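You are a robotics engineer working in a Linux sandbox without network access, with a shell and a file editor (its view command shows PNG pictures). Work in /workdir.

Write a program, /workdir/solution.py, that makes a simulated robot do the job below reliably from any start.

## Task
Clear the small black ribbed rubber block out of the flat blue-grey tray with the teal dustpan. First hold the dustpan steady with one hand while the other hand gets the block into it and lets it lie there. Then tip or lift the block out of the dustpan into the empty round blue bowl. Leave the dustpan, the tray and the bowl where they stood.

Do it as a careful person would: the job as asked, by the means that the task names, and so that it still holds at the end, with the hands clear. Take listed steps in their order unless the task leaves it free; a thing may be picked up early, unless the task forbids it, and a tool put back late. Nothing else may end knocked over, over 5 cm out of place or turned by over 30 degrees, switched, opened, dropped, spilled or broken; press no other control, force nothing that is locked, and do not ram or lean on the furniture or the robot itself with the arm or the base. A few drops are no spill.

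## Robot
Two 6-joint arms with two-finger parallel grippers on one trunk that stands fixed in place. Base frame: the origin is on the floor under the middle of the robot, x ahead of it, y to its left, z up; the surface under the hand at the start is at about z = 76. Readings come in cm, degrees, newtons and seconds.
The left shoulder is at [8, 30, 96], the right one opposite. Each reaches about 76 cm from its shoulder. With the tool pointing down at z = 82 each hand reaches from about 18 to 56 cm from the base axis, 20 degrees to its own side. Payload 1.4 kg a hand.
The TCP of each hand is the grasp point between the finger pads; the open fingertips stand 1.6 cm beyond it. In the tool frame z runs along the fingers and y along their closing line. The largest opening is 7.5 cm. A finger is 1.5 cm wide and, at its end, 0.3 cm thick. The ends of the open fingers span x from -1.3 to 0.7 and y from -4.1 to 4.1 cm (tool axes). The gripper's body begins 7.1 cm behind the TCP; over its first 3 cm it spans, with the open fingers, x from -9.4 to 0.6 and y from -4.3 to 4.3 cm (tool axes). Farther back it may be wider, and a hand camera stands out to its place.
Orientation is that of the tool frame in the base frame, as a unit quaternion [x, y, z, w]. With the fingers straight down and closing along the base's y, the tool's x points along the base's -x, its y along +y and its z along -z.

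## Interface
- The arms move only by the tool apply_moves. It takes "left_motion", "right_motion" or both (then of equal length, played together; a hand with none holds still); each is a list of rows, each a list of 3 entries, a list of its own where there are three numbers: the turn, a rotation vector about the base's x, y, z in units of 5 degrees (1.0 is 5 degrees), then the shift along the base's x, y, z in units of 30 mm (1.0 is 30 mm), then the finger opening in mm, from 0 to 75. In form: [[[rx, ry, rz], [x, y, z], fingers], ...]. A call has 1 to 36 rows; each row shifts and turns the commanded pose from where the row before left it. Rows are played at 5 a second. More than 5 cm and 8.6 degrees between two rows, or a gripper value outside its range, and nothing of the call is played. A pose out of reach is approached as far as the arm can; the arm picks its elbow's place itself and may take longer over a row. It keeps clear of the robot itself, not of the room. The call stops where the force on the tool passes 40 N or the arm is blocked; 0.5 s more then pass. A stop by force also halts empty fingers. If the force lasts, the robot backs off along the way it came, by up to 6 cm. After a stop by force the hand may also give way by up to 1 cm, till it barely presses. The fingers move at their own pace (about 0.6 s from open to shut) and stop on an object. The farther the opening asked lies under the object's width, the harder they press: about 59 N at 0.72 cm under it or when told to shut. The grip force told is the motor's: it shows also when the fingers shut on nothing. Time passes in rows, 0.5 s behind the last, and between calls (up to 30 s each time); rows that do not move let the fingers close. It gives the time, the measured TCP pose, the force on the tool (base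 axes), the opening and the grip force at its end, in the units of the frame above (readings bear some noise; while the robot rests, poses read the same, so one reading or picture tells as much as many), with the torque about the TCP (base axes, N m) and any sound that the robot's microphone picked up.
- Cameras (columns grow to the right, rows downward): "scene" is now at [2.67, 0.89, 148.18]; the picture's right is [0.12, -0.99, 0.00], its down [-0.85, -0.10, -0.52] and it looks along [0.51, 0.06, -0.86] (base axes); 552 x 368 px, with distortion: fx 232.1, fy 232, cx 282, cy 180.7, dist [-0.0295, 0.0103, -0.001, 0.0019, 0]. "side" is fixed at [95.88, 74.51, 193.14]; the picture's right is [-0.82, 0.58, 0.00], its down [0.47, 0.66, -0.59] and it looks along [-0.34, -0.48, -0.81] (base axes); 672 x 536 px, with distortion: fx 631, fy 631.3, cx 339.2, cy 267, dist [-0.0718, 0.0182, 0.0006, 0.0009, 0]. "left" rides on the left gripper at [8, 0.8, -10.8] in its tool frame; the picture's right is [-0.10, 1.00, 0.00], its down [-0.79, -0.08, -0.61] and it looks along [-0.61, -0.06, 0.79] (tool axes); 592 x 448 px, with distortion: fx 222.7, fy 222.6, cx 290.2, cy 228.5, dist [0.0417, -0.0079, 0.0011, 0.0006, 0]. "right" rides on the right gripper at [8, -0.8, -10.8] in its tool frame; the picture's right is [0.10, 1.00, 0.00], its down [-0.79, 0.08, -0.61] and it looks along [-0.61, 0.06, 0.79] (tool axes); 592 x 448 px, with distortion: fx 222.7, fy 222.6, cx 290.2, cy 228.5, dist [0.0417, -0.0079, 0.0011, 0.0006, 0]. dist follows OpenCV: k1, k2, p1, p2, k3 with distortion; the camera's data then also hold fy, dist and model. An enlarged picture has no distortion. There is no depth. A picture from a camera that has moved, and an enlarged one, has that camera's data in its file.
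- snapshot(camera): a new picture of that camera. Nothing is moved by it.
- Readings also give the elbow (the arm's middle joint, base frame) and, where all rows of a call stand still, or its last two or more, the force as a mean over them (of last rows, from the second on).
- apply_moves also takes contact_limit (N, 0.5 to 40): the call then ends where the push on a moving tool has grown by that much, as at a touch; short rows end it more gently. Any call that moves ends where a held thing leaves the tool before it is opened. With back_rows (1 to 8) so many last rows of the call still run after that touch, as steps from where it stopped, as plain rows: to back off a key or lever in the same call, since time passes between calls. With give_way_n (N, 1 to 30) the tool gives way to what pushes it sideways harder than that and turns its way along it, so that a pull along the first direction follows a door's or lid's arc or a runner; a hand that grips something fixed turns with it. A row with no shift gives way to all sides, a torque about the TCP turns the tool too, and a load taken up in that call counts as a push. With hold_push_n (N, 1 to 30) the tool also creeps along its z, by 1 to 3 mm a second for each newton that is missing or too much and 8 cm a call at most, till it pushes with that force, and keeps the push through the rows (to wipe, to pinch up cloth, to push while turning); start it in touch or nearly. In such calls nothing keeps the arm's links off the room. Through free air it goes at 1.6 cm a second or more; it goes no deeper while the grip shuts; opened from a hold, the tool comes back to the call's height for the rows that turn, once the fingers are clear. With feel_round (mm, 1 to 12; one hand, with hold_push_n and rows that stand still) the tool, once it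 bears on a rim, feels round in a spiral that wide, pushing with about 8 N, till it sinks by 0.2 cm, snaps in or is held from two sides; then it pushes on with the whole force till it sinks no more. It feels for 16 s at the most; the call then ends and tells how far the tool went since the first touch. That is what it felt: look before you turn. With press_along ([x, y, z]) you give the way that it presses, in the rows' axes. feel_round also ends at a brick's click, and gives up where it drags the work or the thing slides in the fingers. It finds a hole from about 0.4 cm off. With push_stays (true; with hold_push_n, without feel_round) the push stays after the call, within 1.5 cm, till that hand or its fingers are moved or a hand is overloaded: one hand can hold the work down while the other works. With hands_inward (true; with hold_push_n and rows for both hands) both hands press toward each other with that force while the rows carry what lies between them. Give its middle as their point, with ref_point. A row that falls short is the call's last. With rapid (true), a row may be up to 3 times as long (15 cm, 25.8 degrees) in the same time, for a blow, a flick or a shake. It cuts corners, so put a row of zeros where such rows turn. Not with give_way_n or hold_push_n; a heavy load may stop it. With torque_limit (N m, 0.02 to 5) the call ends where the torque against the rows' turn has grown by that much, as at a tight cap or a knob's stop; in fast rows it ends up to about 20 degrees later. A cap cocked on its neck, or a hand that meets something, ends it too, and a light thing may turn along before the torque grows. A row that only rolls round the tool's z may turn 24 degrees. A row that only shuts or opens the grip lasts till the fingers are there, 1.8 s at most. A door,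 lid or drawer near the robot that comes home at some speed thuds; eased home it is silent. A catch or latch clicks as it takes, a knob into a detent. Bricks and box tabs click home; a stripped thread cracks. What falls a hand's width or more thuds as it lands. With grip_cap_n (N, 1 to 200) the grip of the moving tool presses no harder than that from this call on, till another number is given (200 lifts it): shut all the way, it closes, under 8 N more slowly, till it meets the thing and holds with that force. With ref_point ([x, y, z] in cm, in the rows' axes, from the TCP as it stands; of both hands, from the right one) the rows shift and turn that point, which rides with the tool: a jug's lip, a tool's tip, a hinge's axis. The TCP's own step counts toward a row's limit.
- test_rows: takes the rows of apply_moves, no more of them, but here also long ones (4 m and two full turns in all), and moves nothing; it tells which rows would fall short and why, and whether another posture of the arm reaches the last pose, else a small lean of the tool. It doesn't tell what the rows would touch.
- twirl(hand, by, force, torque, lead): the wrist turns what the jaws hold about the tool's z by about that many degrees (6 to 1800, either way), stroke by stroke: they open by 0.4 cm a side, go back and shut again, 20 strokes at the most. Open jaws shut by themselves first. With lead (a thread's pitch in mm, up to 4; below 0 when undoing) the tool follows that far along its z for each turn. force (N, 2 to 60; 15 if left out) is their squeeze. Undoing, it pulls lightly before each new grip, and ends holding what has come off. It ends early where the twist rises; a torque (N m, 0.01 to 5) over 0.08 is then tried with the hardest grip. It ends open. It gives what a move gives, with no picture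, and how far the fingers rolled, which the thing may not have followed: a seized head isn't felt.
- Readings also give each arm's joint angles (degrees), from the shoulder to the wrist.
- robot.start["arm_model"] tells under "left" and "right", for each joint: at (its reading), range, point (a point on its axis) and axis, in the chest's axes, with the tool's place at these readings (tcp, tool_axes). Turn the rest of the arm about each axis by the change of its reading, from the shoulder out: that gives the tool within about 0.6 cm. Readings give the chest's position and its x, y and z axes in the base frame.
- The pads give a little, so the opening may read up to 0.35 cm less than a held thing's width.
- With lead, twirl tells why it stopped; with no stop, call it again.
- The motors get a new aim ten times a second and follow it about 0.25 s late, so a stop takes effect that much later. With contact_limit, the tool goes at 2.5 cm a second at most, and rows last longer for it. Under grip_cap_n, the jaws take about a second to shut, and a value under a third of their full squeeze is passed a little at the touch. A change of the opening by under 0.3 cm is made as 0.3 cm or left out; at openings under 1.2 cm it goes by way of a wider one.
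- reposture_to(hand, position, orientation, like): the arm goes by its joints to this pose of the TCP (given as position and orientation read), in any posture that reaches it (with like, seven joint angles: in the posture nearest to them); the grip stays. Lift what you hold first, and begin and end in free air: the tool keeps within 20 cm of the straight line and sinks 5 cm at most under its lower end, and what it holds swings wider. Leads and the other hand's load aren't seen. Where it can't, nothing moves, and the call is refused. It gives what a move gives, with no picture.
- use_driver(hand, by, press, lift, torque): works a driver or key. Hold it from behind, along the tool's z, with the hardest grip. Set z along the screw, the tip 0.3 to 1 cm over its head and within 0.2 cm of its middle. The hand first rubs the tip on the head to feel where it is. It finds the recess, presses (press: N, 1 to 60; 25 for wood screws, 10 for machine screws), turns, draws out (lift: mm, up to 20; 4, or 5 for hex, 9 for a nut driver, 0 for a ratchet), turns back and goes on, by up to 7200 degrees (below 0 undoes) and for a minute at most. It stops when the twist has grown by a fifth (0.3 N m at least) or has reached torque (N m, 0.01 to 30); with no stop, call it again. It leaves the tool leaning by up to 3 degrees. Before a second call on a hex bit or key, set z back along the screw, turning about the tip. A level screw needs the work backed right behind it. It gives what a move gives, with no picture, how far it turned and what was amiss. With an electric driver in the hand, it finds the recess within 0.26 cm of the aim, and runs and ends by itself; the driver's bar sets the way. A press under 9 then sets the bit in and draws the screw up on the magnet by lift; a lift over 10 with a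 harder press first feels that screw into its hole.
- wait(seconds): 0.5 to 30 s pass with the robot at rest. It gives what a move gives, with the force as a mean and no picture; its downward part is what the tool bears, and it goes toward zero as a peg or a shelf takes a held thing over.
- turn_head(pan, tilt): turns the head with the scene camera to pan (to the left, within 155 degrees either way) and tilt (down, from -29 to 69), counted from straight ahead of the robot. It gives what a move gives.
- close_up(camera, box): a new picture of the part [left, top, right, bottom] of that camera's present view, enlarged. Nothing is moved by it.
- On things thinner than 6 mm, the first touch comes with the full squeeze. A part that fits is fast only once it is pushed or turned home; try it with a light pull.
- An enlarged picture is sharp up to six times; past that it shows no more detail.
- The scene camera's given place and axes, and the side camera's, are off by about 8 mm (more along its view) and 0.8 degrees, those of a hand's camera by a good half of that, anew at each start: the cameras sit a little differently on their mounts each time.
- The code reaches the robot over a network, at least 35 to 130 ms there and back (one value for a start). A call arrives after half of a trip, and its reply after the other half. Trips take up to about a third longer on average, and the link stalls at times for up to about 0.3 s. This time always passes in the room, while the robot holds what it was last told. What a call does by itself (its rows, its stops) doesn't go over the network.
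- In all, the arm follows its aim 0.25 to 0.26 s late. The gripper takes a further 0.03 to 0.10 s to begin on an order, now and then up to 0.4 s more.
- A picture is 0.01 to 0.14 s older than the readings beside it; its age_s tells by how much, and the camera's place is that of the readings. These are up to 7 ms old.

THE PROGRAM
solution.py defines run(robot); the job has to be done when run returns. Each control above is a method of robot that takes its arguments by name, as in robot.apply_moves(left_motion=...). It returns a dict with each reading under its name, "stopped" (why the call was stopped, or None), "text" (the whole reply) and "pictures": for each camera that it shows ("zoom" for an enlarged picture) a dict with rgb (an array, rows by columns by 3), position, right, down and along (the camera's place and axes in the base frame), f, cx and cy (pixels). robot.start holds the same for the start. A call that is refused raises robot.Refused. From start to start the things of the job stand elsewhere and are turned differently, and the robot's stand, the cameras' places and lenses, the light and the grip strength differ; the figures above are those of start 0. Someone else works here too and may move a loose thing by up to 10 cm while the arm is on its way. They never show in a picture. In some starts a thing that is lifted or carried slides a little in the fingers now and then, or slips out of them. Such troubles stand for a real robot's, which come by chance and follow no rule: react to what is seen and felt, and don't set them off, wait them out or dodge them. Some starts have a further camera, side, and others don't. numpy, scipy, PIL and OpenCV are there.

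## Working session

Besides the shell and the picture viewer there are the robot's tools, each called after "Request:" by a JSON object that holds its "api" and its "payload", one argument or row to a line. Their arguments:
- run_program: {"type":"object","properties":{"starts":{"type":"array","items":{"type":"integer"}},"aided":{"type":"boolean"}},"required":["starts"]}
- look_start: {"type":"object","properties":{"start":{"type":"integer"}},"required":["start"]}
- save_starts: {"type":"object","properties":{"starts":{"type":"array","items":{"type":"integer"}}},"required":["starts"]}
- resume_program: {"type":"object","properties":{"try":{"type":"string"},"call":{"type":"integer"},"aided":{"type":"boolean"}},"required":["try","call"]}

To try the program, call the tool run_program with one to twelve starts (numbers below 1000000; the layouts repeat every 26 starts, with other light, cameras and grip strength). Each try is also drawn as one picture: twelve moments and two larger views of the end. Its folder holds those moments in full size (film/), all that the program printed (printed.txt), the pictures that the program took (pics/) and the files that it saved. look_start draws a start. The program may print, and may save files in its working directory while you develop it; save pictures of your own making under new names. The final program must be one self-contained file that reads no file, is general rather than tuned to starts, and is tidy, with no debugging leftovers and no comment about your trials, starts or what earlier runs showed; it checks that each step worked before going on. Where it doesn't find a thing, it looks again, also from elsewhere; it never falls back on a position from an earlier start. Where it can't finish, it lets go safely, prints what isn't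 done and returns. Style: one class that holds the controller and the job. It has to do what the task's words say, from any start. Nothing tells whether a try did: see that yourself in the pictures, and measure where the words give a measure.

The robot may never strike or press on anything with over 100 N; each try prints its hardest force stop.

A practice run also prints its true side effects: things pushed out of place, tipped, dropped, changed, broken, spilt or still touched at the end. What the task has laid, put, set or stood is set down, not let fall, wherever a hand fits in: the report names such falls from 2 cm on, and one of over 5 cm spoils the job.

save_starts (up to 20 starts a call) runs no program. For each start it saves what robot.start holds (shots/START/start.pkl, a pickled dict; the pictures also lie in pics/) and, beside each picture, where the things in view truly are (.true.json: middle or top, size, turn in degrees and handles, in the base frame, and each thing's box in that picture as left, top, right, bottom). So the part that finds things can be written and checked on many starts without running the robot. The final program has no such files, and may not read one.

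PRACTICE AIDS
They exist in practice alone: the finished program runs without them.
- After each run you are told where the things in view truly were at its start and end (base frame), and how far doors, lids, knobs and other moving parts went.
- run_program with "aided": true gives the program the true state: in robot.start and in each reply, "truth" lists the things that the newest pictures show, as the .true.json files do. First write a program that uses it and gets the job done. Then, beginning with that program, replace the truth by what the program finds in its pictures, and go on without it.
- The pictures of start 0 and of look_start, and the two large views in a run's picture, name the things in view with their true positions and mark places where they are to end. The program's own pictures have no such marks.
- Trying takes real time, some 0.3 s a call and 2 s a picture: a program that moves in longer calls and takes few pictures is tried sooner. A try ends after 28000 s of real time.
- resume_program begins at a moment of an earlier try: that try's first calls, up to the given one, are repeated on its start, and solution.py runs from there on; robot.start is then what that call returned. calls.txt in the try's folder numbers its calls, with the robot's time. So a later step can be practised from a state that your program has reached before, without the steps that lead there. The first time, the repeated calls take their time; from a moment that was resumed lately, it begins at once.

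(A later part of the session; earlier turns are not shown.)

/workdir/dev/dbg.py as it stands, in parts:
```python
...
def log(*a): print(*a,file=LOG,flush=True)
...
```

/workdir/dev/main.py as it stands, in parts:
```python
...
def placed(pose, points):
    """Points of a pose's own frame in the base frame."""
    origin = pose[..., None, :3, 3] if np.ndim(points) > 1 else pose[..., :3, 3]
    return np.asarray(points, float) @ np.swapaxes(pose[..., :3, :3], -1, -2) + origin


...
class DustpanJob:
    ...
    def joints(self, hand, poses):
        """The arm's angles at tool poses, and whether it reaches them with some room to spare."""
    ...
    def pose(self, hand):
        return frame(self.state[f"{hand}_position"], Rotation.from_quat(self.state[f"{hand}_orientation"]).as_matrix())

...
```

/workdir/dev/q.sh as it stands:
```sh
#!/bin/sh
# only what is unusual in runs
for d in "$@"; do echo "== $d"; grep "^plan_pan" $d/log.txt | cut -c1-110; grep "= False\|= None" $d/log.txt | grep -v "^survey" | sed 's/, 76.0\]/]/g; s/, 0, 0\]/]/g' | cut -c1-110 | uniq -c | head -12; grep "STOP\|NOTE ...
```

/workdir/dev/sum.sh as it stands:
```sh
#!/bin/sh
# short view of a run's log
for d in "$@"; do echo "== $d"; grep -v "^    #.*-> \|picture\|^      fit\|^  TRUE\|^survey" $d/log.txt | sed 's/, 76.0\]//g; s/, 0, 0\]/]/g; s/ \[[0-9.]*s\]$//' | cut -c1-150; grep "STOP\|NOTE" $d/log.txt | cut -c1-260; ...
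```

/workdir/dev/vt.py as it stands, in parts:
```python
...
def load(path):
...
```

```bash
cd /workdir; cp dev/main.py solution.py; sh dev/sum.sh runs/023_start2010 | grep -v "^unmoved"
```

```text
== runs/023_start2010
  things {'pan': '[60.6, -2.4@[-1]', 'bowl': '[55.2, 27.7@[90]', 'tray': '[62.9, -27.7@[179]', 'block': '[56.8, -23.7@[90]'}
plan_pan() = (G(c1.7 [48.6, -2.2, 80.8] y-1 p-25 r0) [-11.1, 4.0, 0.0] [3.0, -2.5, 1.3] 20)
refind(left pan [60.6, -2.4@[-1]) = [63.1, -0.7, 74.8]@[2, 2, 2]
grip_pan(G(c1.7 [48.6, -2.2, 80.8] y-1 p-25 r0)) = False
  things {'pan': '[60.6, -2.4@[-1]', 'bowl': '[55.2, 27.7@[90]', 'tray': '[62.9, -27.7@[179]', 'block': '[56.9, -23.7@[89]'}
plan_pan() = (G(c3.1 [51.7, -2.2, 80.5] y-1 p-40 r0) [-11.1, 4.0, 0.0] [3.0, -2.5, 1.3] 20)
refind(left pan [60.6, -2.4@[-1]) = [63.4, -0.9, 74.7]@[2, 3, 2]
refind(left pan [63.4, -0.9, 74.7]@[2, 3, 2]) = [63.9, -1.1, 74.7]@[2, 2, 2]
refind(left pan [63.9, -1.1, 74.7]@[2, 2, 2]) = [63.9, -1.3, 74.9]@[1, 3, 2]
grip_pan(G(c3.1 [51.7, -2.2, 80.5] y-1 p-40 r0)) = True
slide_pan([-11.1, 4.0, 0.0]) = True
plan_take(right (pan . [20, 10, 30, 200, 190, 210] 0.00)) = (G(c5.3 [56.9, -23.7, 77.3] y269 p-10 r4) 4.60)
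refind(right block [56.9, -23.7@[89]) = [60.0, -24.6, 76.7]@[87]
  things {'tray': '[62.9, -27.7@[-1]', 'block': '[56.8, -23.7@[90]'}
plan_take(right (pan . [20, 10, 30, 200, 190, 210] 0.00)) = (G(c5.4 [56.8, -23.7, 77.3] y90 p-10 r-4) 4.60)
refind(right block [56.8, -23.7@[90]) = [60.2, -24.8, 76.9]@[89]
refind(right block [60.2, -24.8, 76.9]@[89]) = [53.8, -30.4, 77.8]@[91]
  things {'tray': '[62.9, -27.7@[180]', 'block': '[56.8, -23.7@[90]'}
plan_take(right (pan . [20, 10, 30, 200, 190, 210] 0.00)) = (G(c6.8 [56.8, -23.7, 77.3] y90 p-30 r-4) 4.60)
refind(right block [56.8, -23.7@[90]) = [60.1, -25.1, 76.9]@[89]
  things {'tray': '[62.9, -27.7@[179]', 'block': '[56.8, -23.7@[90]'}
plan_take(right (pan . [20, 10, 30, 200, 190, 210] 0.00)) = (G(c7.2 [56.8, -23.7, 77.3] y270 p-10 r4) 4.60)
refind(right block [56.8, -23.7@[90]) = [60.0, -24.5, 76.8]@[88]
refind(right block [60.0, -24.5, 76.8]@[88]) = [53.7, -28.9, 77.8]@[90]
  things {'tray': '[63.1, -27.7@[179]', 'block': '[56.5, -23.9@[90]'}
plan_take(right (pan . [20, 10, 30, 200, 190, 210] 0.00)) = (G(c7.2 [56.5, -23.9, 77.3] y90 p-10 r-4) 4.60)
refind(right block [56.5, -23.9@[90]) = [59.9, -24.9, 76.8]@[91]
  things {'tray': '[63.1, -27.6@[179]', 'block': '[56.5, -24.0@[90]'}
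plan_take(right (pan . [20, 10, 30, 200, 190, 210] 0.00)) = (G(c8.1 [56.5, -25.2, 77.3] y270 p0 r12) 4.60)
refind(right block [56.5, -24.0@[90]) = [59.5, -25.2, 77.2]@[91]
refind(right block [59.5, -25.2, 77.2]@[91]) = [59.2, -25.2, 77.7]@[92]
touch_down(right [59.1, -26.1, 79.8]@[92, 0, 168]) = True
plan_lay G(c11.5 [51.1, -0.8, 77.3] y10 p-10 r32)
refind(right pan [49.6, 1.7@[-1]) = [52.8, 2.6, 76.9]@[2, -2, 4]
lay_block(right (pan . [20, 10, 30, 200, 190, 210] 0.00)) = False
  things {'tray': '[63.6, -27.6@[179]'}
touch_down(right [59.1, -26.1, 79.8]@[92, 0, 168]) = True
  things {'pan': '[49.8, 2.1@[-1]', 'bowl': '[55.2, 27.7@[90]', 'tray': '[63.5, -27.4@[179]', 'block': '[57.1, -23.9@[90]'}
plan_pan() = (G(c1.7 [37.7, 2.3, 80.8] y-1 p-25 r0) [0.0, 0.0, 0.0] [4.5, -5.0, 1.3] 100)
refind(left pan [49.8, 2.1@[-1]) = [52.2, 4.1, 74.8]@[2, 2, 3]
grip_pan(G(c1.7 [37.7, 2.3, 80.8] y-1 p-25 r0)) = False
  things {'pan': '[49.7, 2.1@[-1]', 'bowl': '[55.1, 27.7@[90]', 'tray': '[63.5, -27.4@[179]', 'block': '[57.1, -24.0@[91]'}
plan_pan() = (G(c3.1 [40.9, 2.2, 80.5] y-1 p-40 r0) [0.0, 0.0, 0.0] [3.0, 0.0, 1.3] 20)
refind(left pan [49.7, 2.1@[-1]) = [52.6, 3.9, 75.0]@[2, 2, 2]
refind(left pan [52.6, 3.9, 75.0]@[2, 2, 2]) = [52.7, 3.6, 74.9]@[2, 2, 3]
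refind(left pan [52.7, 3.6, 74.9]@[2, 2, 3]) = [52.7, 3.4, 75.0]@[2, 3, 3]
grip_pan(G(c3.1 [40.9, 2.2, 80.5] y-1 p-40 r0)) = True
slide_pan([0.0, 0.0, 0.0]) = True
plan_take(right (pan . [20, 10, 30, 200, 190, 210] 0.00)) = (G(c14.8 [57.1, -24.0, 77.3] y91 p-30 r-12) 4.60)
refind(right block [57.1, -24.0@[91]) = [60.5, -24.8, 76.7]@[92]
refind(right block [60.5, -24.8, 76.7]@[92]) = [59.9, -26.6, 77.6]@[93]
touch_down(right [59.9, -27.3, 79.4]@[-80, 29, -166]) = True
plan_lay G(c11.2 [52.7, 2.0, 77.3] y20 p-25 r32)
refind(right pan [49.7, 2.1@[-1]) = [51.7, 2.7, 77.0]@[-2, -4, 2]
refind(right pan [51.7, 2.7, 77.0]@[-2, -4, 2]) = [51.1, 2.1, 77.3]@[-2, -4, 3]
touch_down(right [53.5, 1.4, 79.2]@[-176, 25, 142]) = True
refind(right block [54.0, 1.9@[20]) = [55.8, 3.5, 77.3]@[26]
lay_block(right (pan . [20, 10, 30, 200, 190, 210] 0.00)) = True
  things {'pan': '[49.9, 2.3@[-1]', 'bowl': '[55.2, 27.7@[90]', 'tray': '[63.6, -27.4@[179]', 'block': '[54.1, 3.0@[21]'}
plan_take(left (bowl . . 7.00)) = (G(c6.0 [54.1, 3.0, 77.3] y21 p-15 r-16) 4.60)
refind(left block [54.1, 3.0@[21]) = [55.9, 3.7, 74.8]@[24]
refind(left block [55.9, 3.7, 74.8]@[24]) = [56.7, 3.7, 74.7]@[25]
touch_down(left [56.2, 3.7, 76.6]@[-151, 14, -163]) = True
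plan_lay G(c2.5 [56.6, 28.5, 77.5] y75 p-10 r-8)
refind(left bowl [55.2, 27.7@[90]) = [55.7, 29.0, 75.0]@[90, 1, 3]
refind(left bowl [55.7, 29.0, 75.0]@[90, 1, 3]) = [56.0, 28.8, 74.9]@[90, 1, 3]
touch_down(left [57.4, 29.3, 77.1]@[-104, 8, -175]) = True
refind(left block [57.5, 29.7@[75]) = [52.8, 28.9, 74.2]@[75]
lay_block(left (bowl . . 7.00)) = True
  things {'pan': '[50.0, 2.0@[-1]', 'bowl': '[55.2, 27.7@[90]', 'tray': '[63.6, -27.4@[179]'}
refind(left pan [50.0, 2.0@[-1]) = [52.6, 4.2, 74.9]@[1, 2, 3]
refind(left pan [52.6, 4.2, 74.9]@[1, 2, 3]) = [52.8, 4.0, 74.9]@[2, 2, 3]
refind(left pan [52.8, 4.0, 74.9]@[2, 2, 3]) = [52.9, 3.7, 74.8]@[1, 2, 3]
grip_pan(G(c3.7 [37.9, 2.3, 80.8] y-1 p-25 r0)) = True
slide_pan([10.6, -4.4, 0.0] 0.53) = True
  things {'pan': '[60.0, -1.8@[-1]', 'bowl': '[55.2, 27.6@[90]', 'tray': '[63.6, -27.4@[179]'}
    #42 t72.1 r n16 d[-31.9, -16.9, 12.6]  -> [63.0, -23.94, 82.37] off[35.0, 16.1, -13.6] F[-31.2, -3.7, -3.1] w4.6/0.0 STOP stopped in row 2 (right hand): the force on the tool passed its limit at 40 N (the readings are from after the stop); the commanded po
    #43 t76.2 r n17 d[-35.0, -16.1, 13.6]  -> [27.56, -39.61, 96.43] off[-0.4, 0.4, 0.4] F[2.3, -0.1, 2.6] w4.6/0.0  NOTE stops so far=1, the hardest at 40 N
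    #45 t80.5 r n15 d[27.9, 14.3, -10.1]  -> [55.59, -25.55, 86.37] off[-0.3, 0.2, 0.5] F[5.8, 0.6, 1.9] w4.6/0.1  NOTE stops so far=1, the hardest at 40 N
    #47 t84.5 r n15 d[-27.9, -14.3, 10.1]  -> [27.66, -39.64, 95.98] off[-0.3, 0.4, -0.0] F[5.9, -1.7, 1.2] w4.6/0.1  NOTE stops so far=1, the hardest at 40 N
    #49 t88.5 r n14 d[26.7, 15.1, -10.1]  -> [53.82, -24.79, 86.43] off[-0.9, 0.1, 0.5] F[-10.0, -0.7, 0.4] w4.6/0.1  NOTE stops so far=1, the hardest at 40 N
    #51 t90.0 r n3 d[4.5, -1.3, -2.3]  -> [58.89, -25.93, 84.26] off[-0.3, 0.3, 0.7] F[-11.2, 0.6, -0.8] w4.6/0.2  NOTE stops so far=1, the hardest at 40 N
    #53 t91.1 r n1 d[-0.5, -0.2, -1.4]  -> [58.49, -25.96, 82.58] off[-0.2, 0.4, 0.4] F[5.0, 0.4, 0.5] w4.6/0.0  NOTE stops so far=1, the hardest at 40 N
    #54 t91.9 r n1 d[0.1, 0.0, -0.6]  -> [58.73, -25.98, 82.49] off[-0.1, 0.4, 0.9] F[0.6, -0.4, 1.9] w4.6/0.1  NOTE stops so far=1, the hardest at 40 N
    #55 t92.7 r n1 d[0.1, 0.0, -0.6]  -> [58.62, -25.99, 81.53] off[-0.3, 0.4, 0.6] F[-2.6, 0.1, 1.3] w4.6/0.0  NOTE stops so far=1, the hardest at 40 N
    #56 t93.4 r n1 d[0.1, 0.0, -0.6]  -> [58.78, -26.0, 81.01] off[-0.3, 0.4, 0.6] F[-0.7, 0.0, 0.5] w4.6/0.1  NOTE stops so far=1, the hardest at 40 N
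    #57 t94.2 r n1 d[0.1, 0.0, -0.6]  -> [58.76, -26.02, 80.39] off[-0.5, 0.4, 0.6] F[-8.1, 0.7, 0.4] w4.6/0.1  NOTE stops so far=1, the hardest at 40 N
    #58 t95.0 r n1 d[0.1, 0.0, -0.6]  -> [58.97, -26.03, 79.88] off[-0.4, 0.3, 0.7] F[-4.6, 0.2, 0.7] w4.6/0.0  NOTE stops so far=1, the hardest at 40 N
    #59 t95.8 r n1 d[0.1, 0.0, -0.6]  -> [58.96, -26.01, 79.15] off[-0.5, 0.4, 0.6] F[-5.9, 0.0, 0.7] w4.6/0.2  NOTE stops so far=1, the hardest at 40 N
    #60 t96.6 r n1 d[0.1, 0.0, -0.6]  -> [59.16, -26.04, 78.96] off[-0.4, 0.3, 1.0] F[-12.3, 0.4, 3.3] w4.62/0.9  NOTE stops so far=1, the hardest at 40 N
    #61 t97.4 r n1 d[0.1, 0.0, -0.6]  -> [59.32, -26.02, 78.94] off[-0.4, 0.3, 1.6] F[-8.9, 0.4, 4.1] w4.62/0.4  NOTE stops so far=1, the hardest at 40 N
    #62 t98.2 r n1 d[0.1, 0.0, -0.6]  -> [59.46, -25.98, 78.86] off[-0.4, 0.4, 2.1] F[-10.0, -0.1, 4.3] w4.62/0.4  NOTE stops so far=1, the hardest at 40 N
    #63 t99.0 r n1 d[-0.2, -0.0, 0.9]  -> [59.49, -25.95, 78.99] off[-0.2, 0.4, 1.3] F[3.4, 0.8, 3.5] w4.6/0.1  NOTE stops so far=1, the hardest at 40 N
    #64 t100.5 r n3 d[0.0, 0.0, 0.0] {'grip_cap_n': 200} -> [59.49, -26.0, 78.9] off[-0.2, 0.4, 1.2] F[-2.8, 0.1, 1.5] w1.83/52.4  NOTE stops so far=1, the hardest at 40 N
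    #65 t102.3 r n6 d[-1.7, 0.3, 9.6]  -> [57.29, -25.85, 86.29] off[-0.7, 0.2, -1.0] F[-4.0, 1.1, -2.4] w1.83/52.5  NOTE stops so far=1, the hardest at 40 N
    #66 t105.9 r n15 d[-7.9, 20.5, -2.6]  -> [49.92, -5.62, 85.35] off[-0.1, 0.0, 0.7] F[2.2, 1.0, 1.5] w1.83/52.0  NOTE stops so far=1, the hardest at 40 N
    #68 t110.5 r n18 d[-22.1, -34.4, 11.4]  -> [27.89, -39.68, 95.95] off[-0.1, 0.3, -0.0] F[5.5, -1.5, 1.6] w1.83/51.4  NOTE stops so far=1, the hardest at 40 N
    #70 t114.0 r n14 d[29.4, 13.8, -8.4]  -> [57.09, -25.9, 88.01] off[-0.3, 0.3, 0.4] F[-9.6, 0.2, -0.9] w1.8/52.0  NOTE stops so far=1, the hardest at 40 N
    #71 t115.2 r n3 d[1.4, -0.2, -5.5]  -> [58.42, -26.18, 82.71] off[-0.4, 0.2, 0.5] F[-12.1, -0.2, -0.6] w1.8/52.0  NOTE stops so far=1, the hardest at 40 N
    #72 t116.0 r n1 d[0.1, 0.0, -0.6]  -> [58.71, -26.19, 82.39] off[-0.2, 0.2, 0.8] F[-3.9, 0.4, 0.0] w1.8/52.2  NOTE stops so far=1, the hardest at 40 N
    #73 t116.8 r n1 d[0.1, 0.0, -0.6]  -> [58.85, -26.21, 81.87] off[-0.2, 0.2, 0.9] F[0.0, 0.2, 1.5] w1.8/51.6  NOTE stops so far=1, the hardest at 40 N
    #74 t117.6 r n1 d[0.1, 0.0, -0.6]  -> [58.88, -26.17, 81.1] off[-0.3, 0.2, 0.7] F[1.5, 1.0, -0.1] w1.8/51.9  NOTE stops so far=1, the hardest at 40 N
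    #75 t118.4 r n1 d[0.1, 0.0, -0.6]  -> [58.95, -26.14, 80.41] off[-0.4, 0.2, 0.6] F[-9.0, 0.4, 1.5] w1.8/52.3  NOTE stops so far=1, the hardest at 40 N
    #76 t119.2 r n1 d[0.1, 0.0, -0.6]  -> [59.15, -26.18, 79.79] off[-0.3, 0.2, 0.6] F[-2.5, 0.3, 0.8] w1.8/52.1  NOTE stops so far=1, the hardest at 40 N
    #77 t120.0 r n1 d[0.1, 0.0, -0.6]  -> [59.04, -26.19, 79.05] off[-0.5, 0.2, 0.5] F[-8.0, 0.1, 0.7] w1.8/51.5  NOTE stops so far=1, the hardest at 40 N
    #78 t120.7 r n1 d[0.1, 0.0, -0.6]  -> [59.5, -26.15, 78.94] off[-0.2, 0.2, 1.0] F[-6.6, 0.3, 1.3] w1.8/51.7  NOTE stops so far=1, the hardest at 40 N
    #79 t121.6 r n1 d[0.1, 0.0, -0.6]  -> [59.62, -26.14, 78.89] off[-0.2, 0.2, 1.5] F[-0.5, 0.1, 3.7] w1.8/52.0  NOTE stops so far=1, the hardest at 40 N
    #80 t122.4 r n1 d[0.1, 0.0, -0.6]  -> [59.72, -26.12, 78.78] off[-0.2, 0.2, 2.0] F[-7.6, -0.2, 5.2] w1.8/52.6  NOTE stops so far=1, the hardest at 40 N
    #81 t123.2 r n1 d[-0.2, -0.0, 1.1]  -> [59.77, -26.09, 78.93] off[0.0, 0.3, 1.1] F[-2.3, 0.0, 1.8] w1.8/52.1  NOTE stops so far=1, the hardest at 40 N
    #82 t124.6 r n3 d[0.0, 0.0, 0.0]  -> [60.37, -26.06, 79.15] off[0.6, 0.3, 1.3] F[3.4, 0.3, 3.2] w4.6/0.0  NOTE stops so far=1, the hardest at 40 N
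    #83 t126.3 r n6 d[-1.1, 0.2, 9.6]  -> [58.29, -25.99, 86.33] off[-0.4, 0.2, -1.1] F[-0.7, 1.6, -2.2] w4.6/0.0  NOTE stops so far=1, the hardest at 40 N
    #84 t129.8 r n14 d[-30.7, -13.8, 8.5]  -> [27.92, -39.75, 96.14] off[-0.1, 0.3, 0.1] F[3.9, -0.2, 2.5] w4.6/0.1  NOTE stops so far=1, the hardest at 40 N
    #85 t131.1 l n3 d[0.0, 0.0, 0.0]  -> [43.27, 2.53, 79.5] off[0.3, 0.2, -0.1] F[-1.0, 1.7, 0.2] w4.58/0.0  NOTE stops so far=1, the hardest at 40 N
    #86 t132.9 l n6 d[-4.3, -0.2, 6.8]  -> [39.23, 2.22, 85.77] off[0.6, 0.1, -0.6] F[3.3, -2.8, -1.1] w4.58/0.0  NOTE stops so far=1, the hardest at 40 N
    #87 t136.9 l n17 d[-10.7, 37.9, 9.6]  -> [28.41, 40.35, 95.5] off[0.4, 0.4, -0.5] F[0.8, -0.6, -1.3] w4.58/0.0  NOTE stops so far=1, the hardest at 40 N
    #89 t141.6 l n16 d[5.7, -37.6, -7.3]  -> [34.0, 2.93, 88.74] off[0.3, 0.6, 0.1] F[-2.1, 3.8, -1.2] w5.48/0.1  NOTE stops so far=1, the hardest at 40 N
    #91 t145.6 l n16 d[-5.7, 37.6, 7.3]  -> [28.75, 40.1, 95.61] off[0.8, 0.1, -0.4] F[4.5, -0.6, 0.3] w5.48/0.1  NOTE stops so far=1, the hardest at 40 N
    #93 t150.5 l n17 d[7.0, -37.7, -9.0]  -> [34.99, 2.55, 87.26] off[0.0, 0.2, 0.2] F[2.8, -3.0, 1.5] w5.48/0.1  NOTE stops so far=1, the hardest at 40 N
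    #95 t151.9 l n3 d[5.1, 0.6, -3.2]  -> [40.05, 3.3, 84.0] off[0.0, 0.4, 0.1] F[-5.3, 4.9, 1.2] w5.48/0.1  NOTE stops so far=1, the hardest at 40 N
    #97 t153.6 l n4 d[3.3, -0.3, -3.9]  -> [43.42, 2.96, 79.89] off[0.1, 0.3, -0.1] F[-4.3, 4.6, 2.2] w5.48/0.0  NOTE stops so far=1, the hardest at 40 N
    #98 t156.2 l n3 d[0.0, 0.0, 0.0] {'grip_cap_n': 25} -> [43.53, 2.9, 79.87] off[0.2, 0.3, -0.1] F[-2.8, 1.7, 1.2] w2.18/26.9  NOTE stops so far=1, the hardest at 40 N
    #101 t161.0 r n16 d[27.6, 11.3, -11.4]  -> [54.82, -28.52, 85.1] off[-0.8, 0.1, 0.5] F[-4.6, 0.7, 1.2] w4.6/0.0  NOTE stops so far=1, the hardest at 40 N
    #103 t162.5 r n3 d[4.7, 0.5, -2.3]  -> [59.78, -28.08, 82.86] off[-0.6, 0.0, 0.5] F[-12.4, 1.5, -0.8] w4.6/0.2  NOTE stops so far=1, the hardest at 40 N
    #105 t163.7 r n1 d[-0.6, 0.8, -0.1]  -> [59.28, -27.2, 82.22] off[-0.4, 0.1, 0.0] F[11.7, -1.5, -0.2] w4.6/0.1  NOTE stops so far=1, the hardest at 40 N
    #106 t164.5 r n1 d[0.1, 0.0, -0.6]  -> [59.24, -27.18, 81.82] off[-0.6, 0.2, 0.2] F[-4.2, 0.5, 0.6] w4.6/0.1  NOTE stops so far=1, the hardest at 40 N
    #107 t165.4 r n1 d[0.1, 0.0, -0.6]  -> [59.53, -27.12, 81.76] off[-0.4, 0.2, 0.7] F[2.0, 0.2, 1.0] w4.6/0.1  NOTE stops so far=1, the hardest at 40 N
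    #108 t166.2 r n1 d[0.1, 0.0, -0.6]  -> [59.6, -27.13, 81.03] off[-0.5, 0.2, 0.6] F[-8.1, 0.3, 0.2] w4.6/0.1  NOTE stops so far=1, the hardest at 40 N
    #109 t167.0 r n1 d[0.1, 0.0, -0.6]  -> [59.92, -27.14, 80.63] off[-0.3, 0.2, 0.8] F[1.3, -0.1, -0.1] w4.6/0.0  NOTE stops so far=1, the hardest at 40 N
    #110 t167.8 r n1 d[-0.1, -0.1, -0.6]  -> [60.17, -27.19, 80.24] off[0.0, 0.2, 1.0] F[4.1, -0.5, 1.0] w4.6/0.0  NOTE stops so far=1, the hardest at 40 N
    #111 t168.6 r n1 d[-0.2, -0.1, -0.6]  -> [59.8, -27.19, 79.28] off[-0.1, 0.3, 0.7] F[7.4, -1.2, 0.8] w4.6/0.1  NOTE stops so far=1, the hardest at 40 N
    #112 t169.4 r n1 d[0.1, 0.0, -0.6]  -> [59.73, -27.25, 79.16] off[-0.3, 0.2, 1.1] F[-9.9, 0.6, 3.6] w4.6/0.2  NOTE stops so far=1, the hardest at 40 N
    #113 t170.2 r n1 d[0.1, 0.0, -0.6]  -> [59.74, -27.22, 79.11] off[-0.4, 0.2, 1.7] F[-8.5, 0.9, 4.0] w4.62/0.1  NOTE stops so far=1, the hardest at 40 N
    #114 t170.9 r n1 d[-0.1, -0.0, 0.5]  -> [59.74, -27.27, 79.17] off[-0.3, 0.2, 1.2] F[-5.5, 0.5, 2.9] w4.6/0.6  NOTE stops so far=1, the hardest at 40 N
    #115 t172.3 r n3 d[0.0, 0.0, 0.0] {'grip_cap_n': 200} -> [59.93, -27.27, 79.23] off[-0.1, 0.2, 1.3] F[-3.5, 0.4, 2.3] w1.85/51.7  NOTE stops so far=1, the hardest at 40 N
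    #116 t174.1 r n6 d[-1.5, -3.6, 8.6]  -> [57.98, -30.85, 85.55] off[-0.6, 0.2, -1.0] F[-0.4, 0.4, -2.9] w1.8/51.8  NOTE stops so far=1, the hardest at 40 N
    #117 t178.6 r n18 d[-8.2, 27.8, -2.6]  -> [50.22, -3.02, 84.98] off[-0.2, 0.2, 1.0] F[1.7, 0.1, 1.6] w1.8/52.4  NOTE stops so far=1, the hardest at 40 N
    #119 t179.9 r n2 d[2.4, 2.0, -2.4]  -> [52.42, -1.25, 81.93] off[-0.4, 0.1, 0.4] F[1.9, 0.3, -0.1] w1.8/51.9  NOTE stops so far=1, the hardest at 40 N
    #121 t181.0 r n1 d[-0.4, -0.6, 0.9]  -> [51.71, -1.68, 81.39] off[-0.7, 0.2, -1.0] F[9.0, 3.3, -3.1] w1.8/52.2  NOTE stops so far=1, the hardest at 40 N
    #122 t182.0 r n2 d[2.7, 1.0, 1.1]  -> [54.74, -0.69, 84.16] off[-0.4, 0.2, 0.6] F[-9.8, -3.1, 1.1] w1.8/51.9  NOTE stops so far=1, the hardest at 40 N
    #123 t182.8 r n1 d[-0.1, -0.2, -0.6]  -> [54.74, -0.72, 83.85] off[-0.2, 0.4, 0.9] F[1.5, -0.2, 0.1] w1.8/51.6  NOTE stops so far=1, the hardest at 40 N
    #124 t183.5 r n1 d[-0.2, -0.2, -0.6]  -> [54.68, -0.95, 83.39] off[-0.1, 0.3, 1.0] F[0.4, 1.2, 1.7] w1.8/52.0  NOTE stops so far=1, the hardest at 40 N
    #125 t184.3 r n1 d[-0.2, 0.4, -0.6]  -> [54.48, -0.77, 82.75] off[-0.2, 0.1, 1.0] F[1.0, -0.3, 1.2] w1.8/51.8  NOTE stops so far=1, the hardest at 40 N
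    #126 t185.1 r n1 d[-0.2, 0.4, -0.6]  -> [54.45, -0.41, 82.19] off[-0.0, 0.1, 1.0] F[0.5, -0.9, 1.4] w1.8/51.9  NOTE stops so far=1, the hardest at 40 N
    #127 t185.9 r n1 d[-0.2, 0.4, -0.6]  -> [54.21, 0.03, 81.57] off[-0.1, 0.2, 1.0] F[4.6, 0.6, 0.5] w1.8/52.0  NOTE stops so far=1, the hardest at 40 N
    #128 t186.7 r n1 d[-0.2, 0.4, -0.6]  -> [54.07, 0.43, 81.03] off[-0.1, 0.2, 1.1] F[0.9, -0.3, 2.1] w1.8/51.8  NOTE stops so far=1, the hardest at 40 N
    #129 t187.6 r n1 d[-0.2, 0.4, -0.6]  -> [53.86, 0.95, 80.19] off[-0.2, 0.4, 0.8] F[-3.6, -1.5, 1.7] w1.8/52.2  NOTE stops so far=1, the hardest at 40 N
    #130 t188.4 r n1 d[-0.2, 0.4, -0.6]  -> [53.95, 1.28, 80.02] off[0.1, 0.3, 1.3] F[-2.3, -1.4, 3.2] w1.8/51.7  NOTE stops so far=1, the hardest at 40 N
    #131 t189.2 r n1 d[-0.2, 0.4, -0.6]  -> [54.11, 1.54, 79.96] off[0.4, 0.2, 1.8] F[1.4, -0.4, 3.1] w1.8/51.6  NOTE stops so far=1, the hardest at 40 N
    #132 t190.0 r n1 d[0.2, -0.5, 0.9]  -> [54.22, 1.33, 80.07] off[0.3, 0.6, 1.0] F[0.8, -0.1, -0.8] w1.8/51.8  NOTE stops so far=1, the hardest at 40 N
    #133 t191.3 r n3 d[0.0, 0.0, 0.0]  -> [54.07, 1.43, 80.1] off[0.1, 0.7, 1.0] F[-0.1, 0.4, 1.2] w3.19/0.2  NOTE stops so far=1, the hardest at 40 N
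    #134 t193.1 r n6 d[-2.2, -4.1, 7.4]  -> [51.6, -2.97, 86.07] off[-0.2, 0.4, -0.4] F[9.6, 3.8, -1.9] w3.19/0.1  NOTE stops so far=1, the hardest at 40 N
    #136 t198.0 r n19 d[-23.8, -36.7, 9.6]  -> [27.89, -39.55, 96.17] off[-0.1, 0.5, 0.2] F[5.0, -1.4, 1.4] w3.19/0.0  NOTE stops so far=1, the hardest at 40 N
    #137 t199.8 l n3 d[0.0, 0.0, 0.0]  -> [43.61, 2.84, 79.88] off[0.3, 0.2, -0.1] F[-1.3, 0.8, 1.1] w5.48/0.1  NOTE stops so far=1, the hardest at 40 N
    #138 t201.6 l n6 d[-4.3, -0.3, 6.7]  -> [39.56, 2.56, 86.19] off[0.6, 0.2, -0.6] F[2.1, -1.9, -0.7] w5.48/0.0  NOTE stops so far=1, the hardest at 40 N
    #139 t205.6 l n17 d[-11.0, 37.6, 9.3]  -> [28.13, 40.05, 95.68] off[0.1, 0.0, -0.3] F[5.1, -0.1, -0.4] w5.48/0.0  NOTE stops so far=1, the hardest at 40 N
    #141 t213.1 l n19 d[22.8, -35.7, -10.6]  -> [50.85, 4.71, 85.4] off[0.0, 0.4, 0.0] F[-3.9, 2.5, -0.3] w4.6/0.1  NOTE stops so far=1, the hardest at 40 N
    #143 t214.7 l n3 d[2.8, -0.3, -4.0]  -> [53.49, 4.04, 81.66] off[-0.2, 0.0, 0.3] F[-9.0, 3.5, 0.4] w4.6/0.1  NOTE stops so far=1, the hardest at 40 N
    #145 t216.0 l n2 d[2.3, 0.5, -1.7]  -> [56.43, 4.54, 80.24] off[0.5, 0.0, 0.5] F[-11.4, 4.2, 0.2] w4.6/0.1  NOTE stops so far=1, the hardest at 40 N
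    #146 t216.8 l n1 d[-0.4, -0.1, -0.6]  -> [56.31, 4.45, 79.85] off[0.7, 0.0, 0.7] F[2.3, -1.4, 1.2] w4.6/0.1  NOTE stops so far=1, the hardest at 40 N
    #147 t217.6 l n1 d[-0.3, -0.1, -0.6]  -> [55.93, 4.55, 79.03] off[0.6, 0.2, 0.5] F[1.8, 0.3, 1.0] w4.6/0.1  NOTE stops so far=1, the hardest at 40 N
    #148 t218.4 l n1 d[0.1, -0.2, -0.6]  -> [55.98, 4.54, 78.58] off[0.6, 0.3, 0.6] F[-7.2, 3.9, 2.3] w4.6/0.2  NOTE stops so far=1, the hardest at 40 N
    #149 t219.2 l n1 d[0.1, -0.4, -0.6]  -> [55.94, 4.33, 78.09] off[0.5, 0.5, 0.7] F[-9.8, 5.3, 2.1] w4.6/0.0  NOTE stops so far=1, the hardest at 40 N
    #150 t220.0 l n1 d[0.1, -0.2, -0.6]  -> [56.24, 4.06, 78.1] off[0.7, 0.4, 1.3] F[-6.4, 3.7, 2.1] w4.6/0.1  NOTE stops so far=1, the hardest at 40 N
    #151 t220.7 l n1 d[0.1, -0.2, -0.6]  -> [56.62, 3.76, 78.09] off[1.0, 0.3, 1.9] F[-0.9, 1.3, 3.4] w4.6/0.1  NOTE stops so far=1, the hardest at 40 N
    #152 t221.5 l n1 d[-0.1, 0.2, 0.7]  -> [56.63, 3.77, 78.09] off[1.1, 0.1, 1.2] F[4.6, -1.1, 3.6] w4.58/0.0  NOTE stops so far=1, the hardest at 40 N
    #153 t222.9 l n3 d[0.0, 0.0, 0.0] {'grip_cap_n': 200} -> [56.63, 3.68, 78.04] off[1.1, 0.0, 1.2] F[2.4, -1.0, 3.2] w1.83/52.7  NOTE stops so far=1, the hardest at 40 N
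    #154 t224.7 l n6 d[-1.7, 1.1, 9.1]  -> [54.39, 4.91, 84.97] off[0.6, 0.2, -0.9] F[8.2, -3.3, -1.3] w1.83/52.3  NOTE stops so far=1, the hardest at 40 N
    #155 t227.9 l n10 d[1.2, 22.3, 7.1]  -> [55.04, 27.26, 93.21] off[0.0, 0.2, 0.2] F[-14.9, -0.2, -4.4] w1.83/52.3  NOTE stops so far=1, the hardest at 40 N
    #157 t229.6 l n3 d[1.4, 1.6, -4.1]  -> [56.64, 28.83, 89.4] off[0.3, 0.1, 0.5] F[-8.6, -0.4, -1.7] w1.83/52.2  NOTE stops so far=1, the hardest at 40 N
    #159 t230.7 l n1 d[0.1, -0.1, -0.4]  -> [56.7, 28.73, 88.63] off[0.2, 0.2, 0.1] F[4.2, -0.4, 0.7] w1.83/52.2  NOTE stops so far=1, the hardest at 40 N
    #161 t232.4 l n5 d[0.4, 0.6, -8.8]  -> [57.5, 29.2, 80.18] off[0.6, 0.0, 0.5] F[-5.0, 0.1, 1.3] w1.83/52.4  NOTE stops so far=1, the hardest at 40 N
    #162 t233.2 l n1 d[-0.2, 0.1, -0.6]  -> [57.27, 29.4, 79.54] off[0.6, 0.1, 0.5] F[4.5, 1.0, 1.4] w1.83/52.3  NOTE stops so far=1, the hardest at 40 N
    #163 t234.0 l n1 d[0.1, -0.0, -0.6]  -> [57.33, 29.43, 79.02] off[0.6, 0.2, 0.5] F[-1.9, -0.8, 2.1] w1.83/52.0  NOTE stops so far=1, the hardest at 40 N
    #164 t234.8 l n1 d[0.1, -0.0, -0.6]  -> [57.33, 29.41, 78.67] off[0.5, 0.2, 0.8] F[-0.9, -0.9, 3.4] w1.83/52.5  NOTE stops so far=1, the hardest at 40 N
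    #165 t235.6 l n1 d[0.1, -0.0, -0.6]  -> [57.35, 29.41, 78.66] off[0.5, 0.2, 1.4] F[0.0, 0.2, 4.9] w1.83/52.0  NOTE stops so far=1, the hardest at 40 N
    #166 t236.4 l n1 d[0.1, -0.0, -0.6]  -> [57.42, 29.42, 78.62] off[0.5, 0.2, 1.9] F[-5.3, -1.1, 5.7] w1.83/52.6  NOTE stops so far=1, the hardest at 40 N
    #167 t237.1 l n1 d[-0.1, 0.0, 1.0]  -> [57.42, 29.43, 78.66] off[0.6, 0.2, 0.9] F[8.4, -0.1, 3.0] w1.83/52.0  NOTE stops so far=1, the hardest at 40 N
    #169 t238.7 l n3 d[0.0, 0.0, 0.0]  -> [57.42, 29.42, 78.6] off[0.6, 0.2, 0.9] F[0.9, -0.8, 2.6] w3.21/0.0  NOTE stops so far=1, the hardest at 40 N
    #170 t241.1 l n9 d[-0.4, -0.8, 16.2]  -> [56.25, 28.65, 92.23] off[-0.2, 0.2, -1.7] F[9.7, 0.6, -0.5] w3.21/0.0  NOTE stops so far=1, the hardest at 40 N
    #172 t244.7 l n13 d[-28.4, 11.6, 2.0]  -> [28.57, 40.0, 95.3] off[0.6, 0.0, -0.7] F[3.0, -0.4, -0.1] w3.21/0.2  NOTE stops so far=1, the hardest at 40 N
    #174 t248.8 l n16 d[6.0, -37.5, -7.3]  -> [34.2, 2.87, 88.65] off[0.2, 0.4, -0.0] F[2.0, -2.5, -0.5] w5.52/0.1  NOTE stops so far=1, the hardest at 40 N
    #176 t250.3 l n3 d[4.0, 0.5, -3.3]  -> [38.0, 3.07, 85.45] off[0.1, 0.2, 0.0] F[-3.7, 3.2, 0.2] w5.52/0.1  NOTE stops so far=1, the hardest at 40 N
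    #178 t251.9 l n4 d[2.4, 0.2, -4.7]  -> [40.42, 3.31, 80.78] off[0.1, 0.1, 0.0] F[-6.6, 6.2, 0.9] w5.52/0.1  NOTE stops so far=1, the hardest at 40 N
    #179 t254.7 l n3 d[0.0, 0.0, 0.0] {'grip_cap_n': 25} -> [40.7, 3.12, 80.84] off[0.4, -0.0, 0.1] F[-1.8, 0.6, 0.8] w2.18/26.0  NOTE stops so far=1, the hardest at 40 N
    #182 t258.7 l n15 d[10.6, -4.5, 0.0]  -> [50.81, -1.36, 80.98] off[-0.1, -0.0, 0.2] F[-3.6, 2.2, 0.6] w2.18/25.9  NOTE stops so far=1, the hardest at 40 N
    #183 t259.5 l n1 d[0.5, -0.0, -0.1]  -> [51.13, -1.4, 80.95] off[-0.2, -0.0, 0.4] F[-12.5, 8.8, 1.5] w2.18/25.6  NOTE stops so far=1, the hardest at 40 N
    #184 t260.9 l n3 d[0.0, 0.0, 0.0]  -> [51.56, -1.47, 80.63] off[0.2, -0.1, 0.0] F[-0.5, 0.0, 0.1] w5.48/0.1  NOTE stops so far=1, the hardest at 40 N
    #185 t262.7 l n6 d[-2.9, -0.5, 7.9]  -> [48.71, -1.45, 87.07] off[0.2, 0.4, -1.4] F[1.4, -0.9, -2.4] w5.48/0.1  NOTE stops so far=1, the hardest at 40 N
    #186 t267.5 l n21 d[-20.5, 41.9, 7.5]  -> [28.9, 40.21, 95.69] off[0.9, 0.2, -0.3] F[6.6, 1.5, 1.7] w5.48/0.1  NOTE stops so far=1, the hardest at 40 N
```

```bash
cd /workdir; sed -i 's/grep "STOP\\|NOTE" $d\/log.txt/grep "STOP\\|NOTE heard" $d\/log.txt/' dev/sum.sh dev/q.sh; grep -n "" runs/023_start2010/log.txt | sed -n '/#25 /,/#43 /p' | grep -v "things\|survey" | cut -c1-200
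```

```text
52:    #25 picture right
53:      fit tray ([65.9, -28.6, 77.2]@[180, 4, -1] 0.95)
54:refind(right block [56.9, -23.7, 76.0]@[89, 0, 0]) = [60.0, -24.6, 76.7]@[87, 0, 0] [0.2s]
55:    #26 t46.7 r n15 d[-28.3, -18.2, 10.1]  -> [28.16, -39.84, 95.83] off[0.2, 0.2, -0.2] F[-0.4, -0.4, 0.0] w4.6/0.1 
56:    #27 picture scene
59:plan_take(right (pan . [20, 10, 30, 200, 190, 210] 0.00)) = (G(c5.4 [56.8, -23.7, 77.3] y90 p-10 r-4) 4.60) [0.3s]
60:    #28 t50.9 r n15 d[28.2, 14.5, -10.1]  -> [56.38, -26.01, 86.12] off[0.1, -0.5, 0.2] F[-12.3, -1.5, -1.1] w4.6/0.1 
61:    #29 picture right
62:      fit tray ([66.2, -28.5, 77.3]@[-1, -5, 1] 0.96)
63:refind(right block [56.8, -23.7, 76.0]@[90, 0, 0]) = [60.2, -24.8, 76.9]@[89, 0, 0] [0.3s]
64:    #30 t52.5 r n3 d[3.4, -0.1, -2.3]  -> [62.38, -25.42, 84.56] off[2.7, 0.2, 1.0] F[-6.1, 0.0, -0.8] w4.6/0.0 
65:    #31 picture right
66:      fit tray ([69.0, -25.5, 78.8]@[-2, -7, 2] 0.93)
67:refind(right block [60.2, -24.8, 76.9]@[89, 0, 0]) = [53.8, -30.4, 77.8]@[91, 0, 0] [0.4s]
68:    #32 t56.7 r n16 d[-31.7, -14.4, 12.4]  -> [28.27, -39.95, 96.01] off[0.3, 0.0, 0.0] F[5.3, -1.6, 1.8] w4.6/0.1 
69:    #33 picture scene
72:plan_take(right (pan . [20, 10, 30, 200, 190, 210] 0.00)) = (G(c6.8 [56.8, -23.7, 77.3] y90 p-30 r-4) 4.60) [0.3s]
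73:    #34 t61.0 r n15 d[28.3, 11.7, -11.2]  -> [56.39, -28.64, 85.36] off[0.1, -0.3, 0.6] F[-14.1, 1.9, -1.3] w4.6/0.1 
74:    #35 picture right
75:      fit tray ([66.1, -29.1, 77.3]@[179, 5, -1] 0.97)
76:refind(right block [56.8, -23.7, 76.0]@[90, 0, 0]) = [60.1, -25.1, 76.9]@[89, 0, 0] [0.3s]
77:    #36 t65.0 r n15 d[-28.3, -11.7, 11.2]  -> [28.24, -39.88, 95.87] off[0.2, 0.1, -0.1] F[5.2, -1.0, 2.6] w4.6/0.1 
78:    #37 picture scene
81:plan_take(right (pan . [20, 10, 30, 200, 190, 210] 0.00)) = (G(c7.2 [56.8, -23.7, 77.3] y270 p-10 r4) 4.60) [0.3s]
82:    #38 t69.2 r n15 d[28.2, 18.1, -10.1]  -> [55.97, -21.98, 86.3] off[-0.3, -0.1, 0.4] F[-12.2, -1.5, -1.0] w4.6/0.1 
83:    #39 picture right
84:      fit tray ([65.9, -28.5, 77.2]@[180, 4, -1] 0.96)
85:refind(right block [56.8, -23.7, 76.0]@[90, 0, 0]) = [60.0, -24.5, 76.8]@[88, 0, 0] [0.2s]
86:    #40 t70.7 r n3 d[3.7, -1.2, -2.5]  -> [63.7, -22.63, 84.02] off[3.8, 0.5, 0.7] F[-12.0, -1.5, -2.4] w4.6/0.1 
87:    #41 picture right
88:      fit tray ([68.5, -29.2, 79.5]@[179, 9, 1] 0.87)
89:refind(right block [60.0, -24.5, 76.8]@[88, 0, 0]) = [53.7, -28.9, 77.8]@[90, 0, 0] [0.3s]
90:    #42 t72.1 r n16 d[-31.9, -16.9, 12.6]  -> [63.0, -23.94, 82.37] off[35.0, 16.1, -13.6] F[-31.2, -3.7, -3.1] w4.6/0.0 STOP stopped in row 2 (right hand): the force on the tool passed its limit a
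91:  TRUE block [59.6, -24.9, 77.2] -91.0 0 [76.4, 78.0]
92:  TRUE tray [65.3, -29.0, 77.1] -90.0 0 [76.0, 78.2]
93:    #43 t76.2 r n17 d[-35.0, -16.1, 13.6]  -> [27.56, -39.61, 96.43] off[-0.4, 0.4, 0.4] F[2.3, -0.1, 2.6] w4.6/0.0  NOTE stops so far=1, the hardest at 40 N
```

```bash
cd /workdir; cat > /tmp/c.py <<'E'
import sys; sys.path.insert(0,'/workdir/dev')
from vt import *
np.set_printoptions(suppress=True,precision=1,linewidth=160)
for n in (29,31,39,41,50,52):
    j,v,d=load(f'runs/023_start2010/shot_{n:03d}.pkl'); s=d['state']; P=j.pose('right')
    print(n,P[:3,3],Rotation.from_matrix(P[:3,:3]).as_euler('ZYX',degrees=True),s['right_joint angles'],j.joints('right',P)[0],j.joints('right',P)[1],s['right_elbow'])
    a=j.arms['right']; w=placed(P,a['wrist'])-a['base']; jj=j.joints('right',P)[0]
    print('    span',np.hypot(np.hypot(*w[:2])-a['offset']+a['links'][2]*np.sin(np.radians(jj[3])),w[2]+a['links'][2]*np.cos(np.radians(jj[3]))),'of',sum(a['links'][:2]))
print(d['arm_model']['right']['range'],d['arm_model']['right']['at'],j.arms['right'])
E
python /tmp/c.py; python dev/vt.py block runs/023_start2010/shot_0{29,31,39,41}.pkl; grep "STOP" runs/023_start2010/log.txt | cut -c100-600
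```

```text
29 [ 56.4 -26.   86.1] [ -89.9    9.8 -175.5] [6.4, 54.3, 0.0, 51.4, 68.7, 80.8, -82.9] [ 6.4 35.7 -1.9 -5.6  9.2 82.8] True [29.31, -27.4, 111.38]
    span 48.87931342839576 of 51.629633257308996
31 [ 62.4 -25.4  84.6] [ -88.8   10.4 -168.9] [6.3, 72.1, 0.0, 21.3, 74.5, 80.8, -82.9] [  6.3  18.4   9.8 -12.1   9.2  82.9] False [32.99, -26.99, 104.07]
    span 51.485065783017205 of 51.629633257308996
39 [ 56.  -22.   86.3] [ 89.2   9.4 175.4] [7.5, 54.1, 0.0, 51.2, 71.4, 99.9, 97.6] [  7.5  35.9  -1.6  -3.3  -9.9 -97.6] True [29.19, -27.01, 111.48]
    span 48.895026707434 of 51.629633257308996
41 [ 63.7 -22.6  84. ] [ 86.2   8.  166. ] [5.9, 74.6, 0.0, 18.0, 74.6, 100.0, 97.5] [  5.9  15.8  10.6 -12.7 -10.  -97.6] False [33.3, -27.2, 103.0]
    span 51.57709258044859 of 51.629633257308996
50 [ 53.8 -24.8  86.4] [ 90.6   0.1 168.8] [1.0, 39.5, 0.0, 78.8, 50.5, 90.1, 90.4] [  1.   50.5 -14.6 -11.2  -0.1 -90.4] True [24.8, -29.69, 116.39]
    span 43.53389162094312 of 51.629633257308996
52 [ 58.9 -25.9  84.3] [ 90.9  -0.1 168.3] [-0.4, 53.3, 0.0, 59.5, 55.4, 89.7, 88.7] [ -0.5  36.6  -9.  -11.7   0.3 -88.7] True [29.2, -30.2, 111.79]
    span 47.58439853245139 of 51.629633257308996
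[[-148.0, 173.0], [-88.0, 118.0], [0.0, 0.0], [2.0, 175.0], [-88.0, 88.0], [2.0, 178.0], [-118.0, 118.0]] [-0.21, 26.78, 0.0, 93.49, 59.61, 90.34, -0.27] {'base': array([  6., -30.,  96.]), 'offset': np.float64(2.0), 'links': [np.float64(26.39923294340197), np.float64(25.230400313907026), np.float64(7.397891405722835)], 'wrist': array([ -4.4,   0. , -16.6]), 'wrist_zero': np.float64(76.22008427660406)}
runs/023_start2010/shot_029.pkl (array([ 60.5, -24.3,  76. ]), 89) [59.0, -25.0, 77.2]
runs/023_start2010/shot_031.pkl (array([ 53. , -29.9,  76. ]), 91) [59.0, -25.0, 77.2]
runs/023_start2010/shot_039.pkl (array([ 60.2, -25.1,  76. ]), 87) [59.0, -25.0, 77.2]
runs/023_start2010/shot_041.pkl (array([ 52.8, -32.1,  76. ]), 88) [59.0, -25.0, 77.2]
 -3.7, -3.1] w4.6/0.0 STOP stopped in row 2 (right hand): the force on the tool passed its limit at 40 N (the readings are from after the stop); the commanded pose is now the measured one NOTE stops so far=1, the hardest at 40 N
```

View /tmp/o.png

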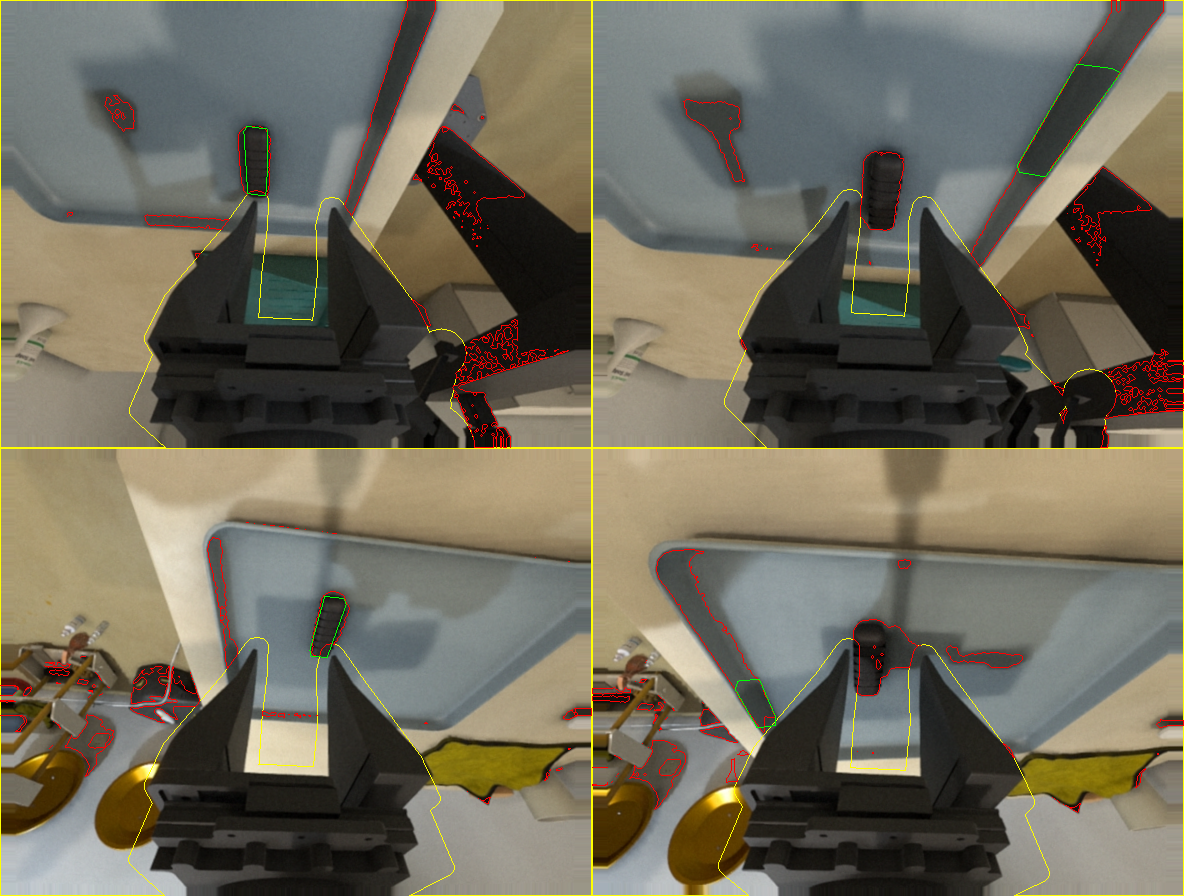

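```bash
cd /workdir; python dev/vt.py block runs/023_start2010/shot_171.pkl runs/023_start2010/shot_135.pkl; python - <<'E'
import glob,re,numpy as np
R=[]
for f in sorted(glob.glob('runs/0[12][0-9]_*/log.txt')):
    if f<'runs/015': continue
    e={}
    for l in open(f):
        m=re.match(r'refind\((\w+) (\w+) \[([-\d.]+), ([-\d.]+).*= \[([-\d.]+), ([-\d.]+)',l)
        if m and (m[1],m[2]) not in e: e[m[1],m[2]]=(float(m[5])-float(m[3]),float(m[6])-float(m[4]))
    k=[('left','pan'),('right','block'),('right','pan'),('left','block'),('left','bowl')]
    if all(x in e for x in k): R.append(np.ravel([e[x] for x in k]))
R=np.array(R); R=R[np.abs(R).max(1)<4.5]; np.set_printoptions(suppress=True,precision=2,linewidth=150)
print(len(R)); print('mean',R.mean(0)); print('sd',R.std(0)); print('sd after subtracting left pan',(R-np.tile(R[:,:2],5)).std(0)); print('mean diff',(R-np.tile(R[:,:2],5)).mean(0))
E
```

```text
runs/023_start2010/shot_171.pkl (array([52.9, 28. , 76. ]), 72) [57.0, 28.2, 77.2]
runs/023_start2010/shot_135.pkl (array([60.4,  6.6, 76. ]), 25) [55.5, 2.4, 77.2]
31
mean [ 0.35 -0.23  0.48 -0.22  0.24  0.51  0.13 -0.66  0.34 -0.06]
sd [1.2  1.46 1.36 1.2  1.54 1.09 1.15 1.33 1.34 0.94]
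sd after subtracting left pan [0.   0.   0.73 1.42 0.85 1.23 0.59 0.65 0.99 1.14]
mean diff [ 0.    0.    0.14  0.01 -0.1   0.73 -0.22 -0.43 -0.01  0.17]
```

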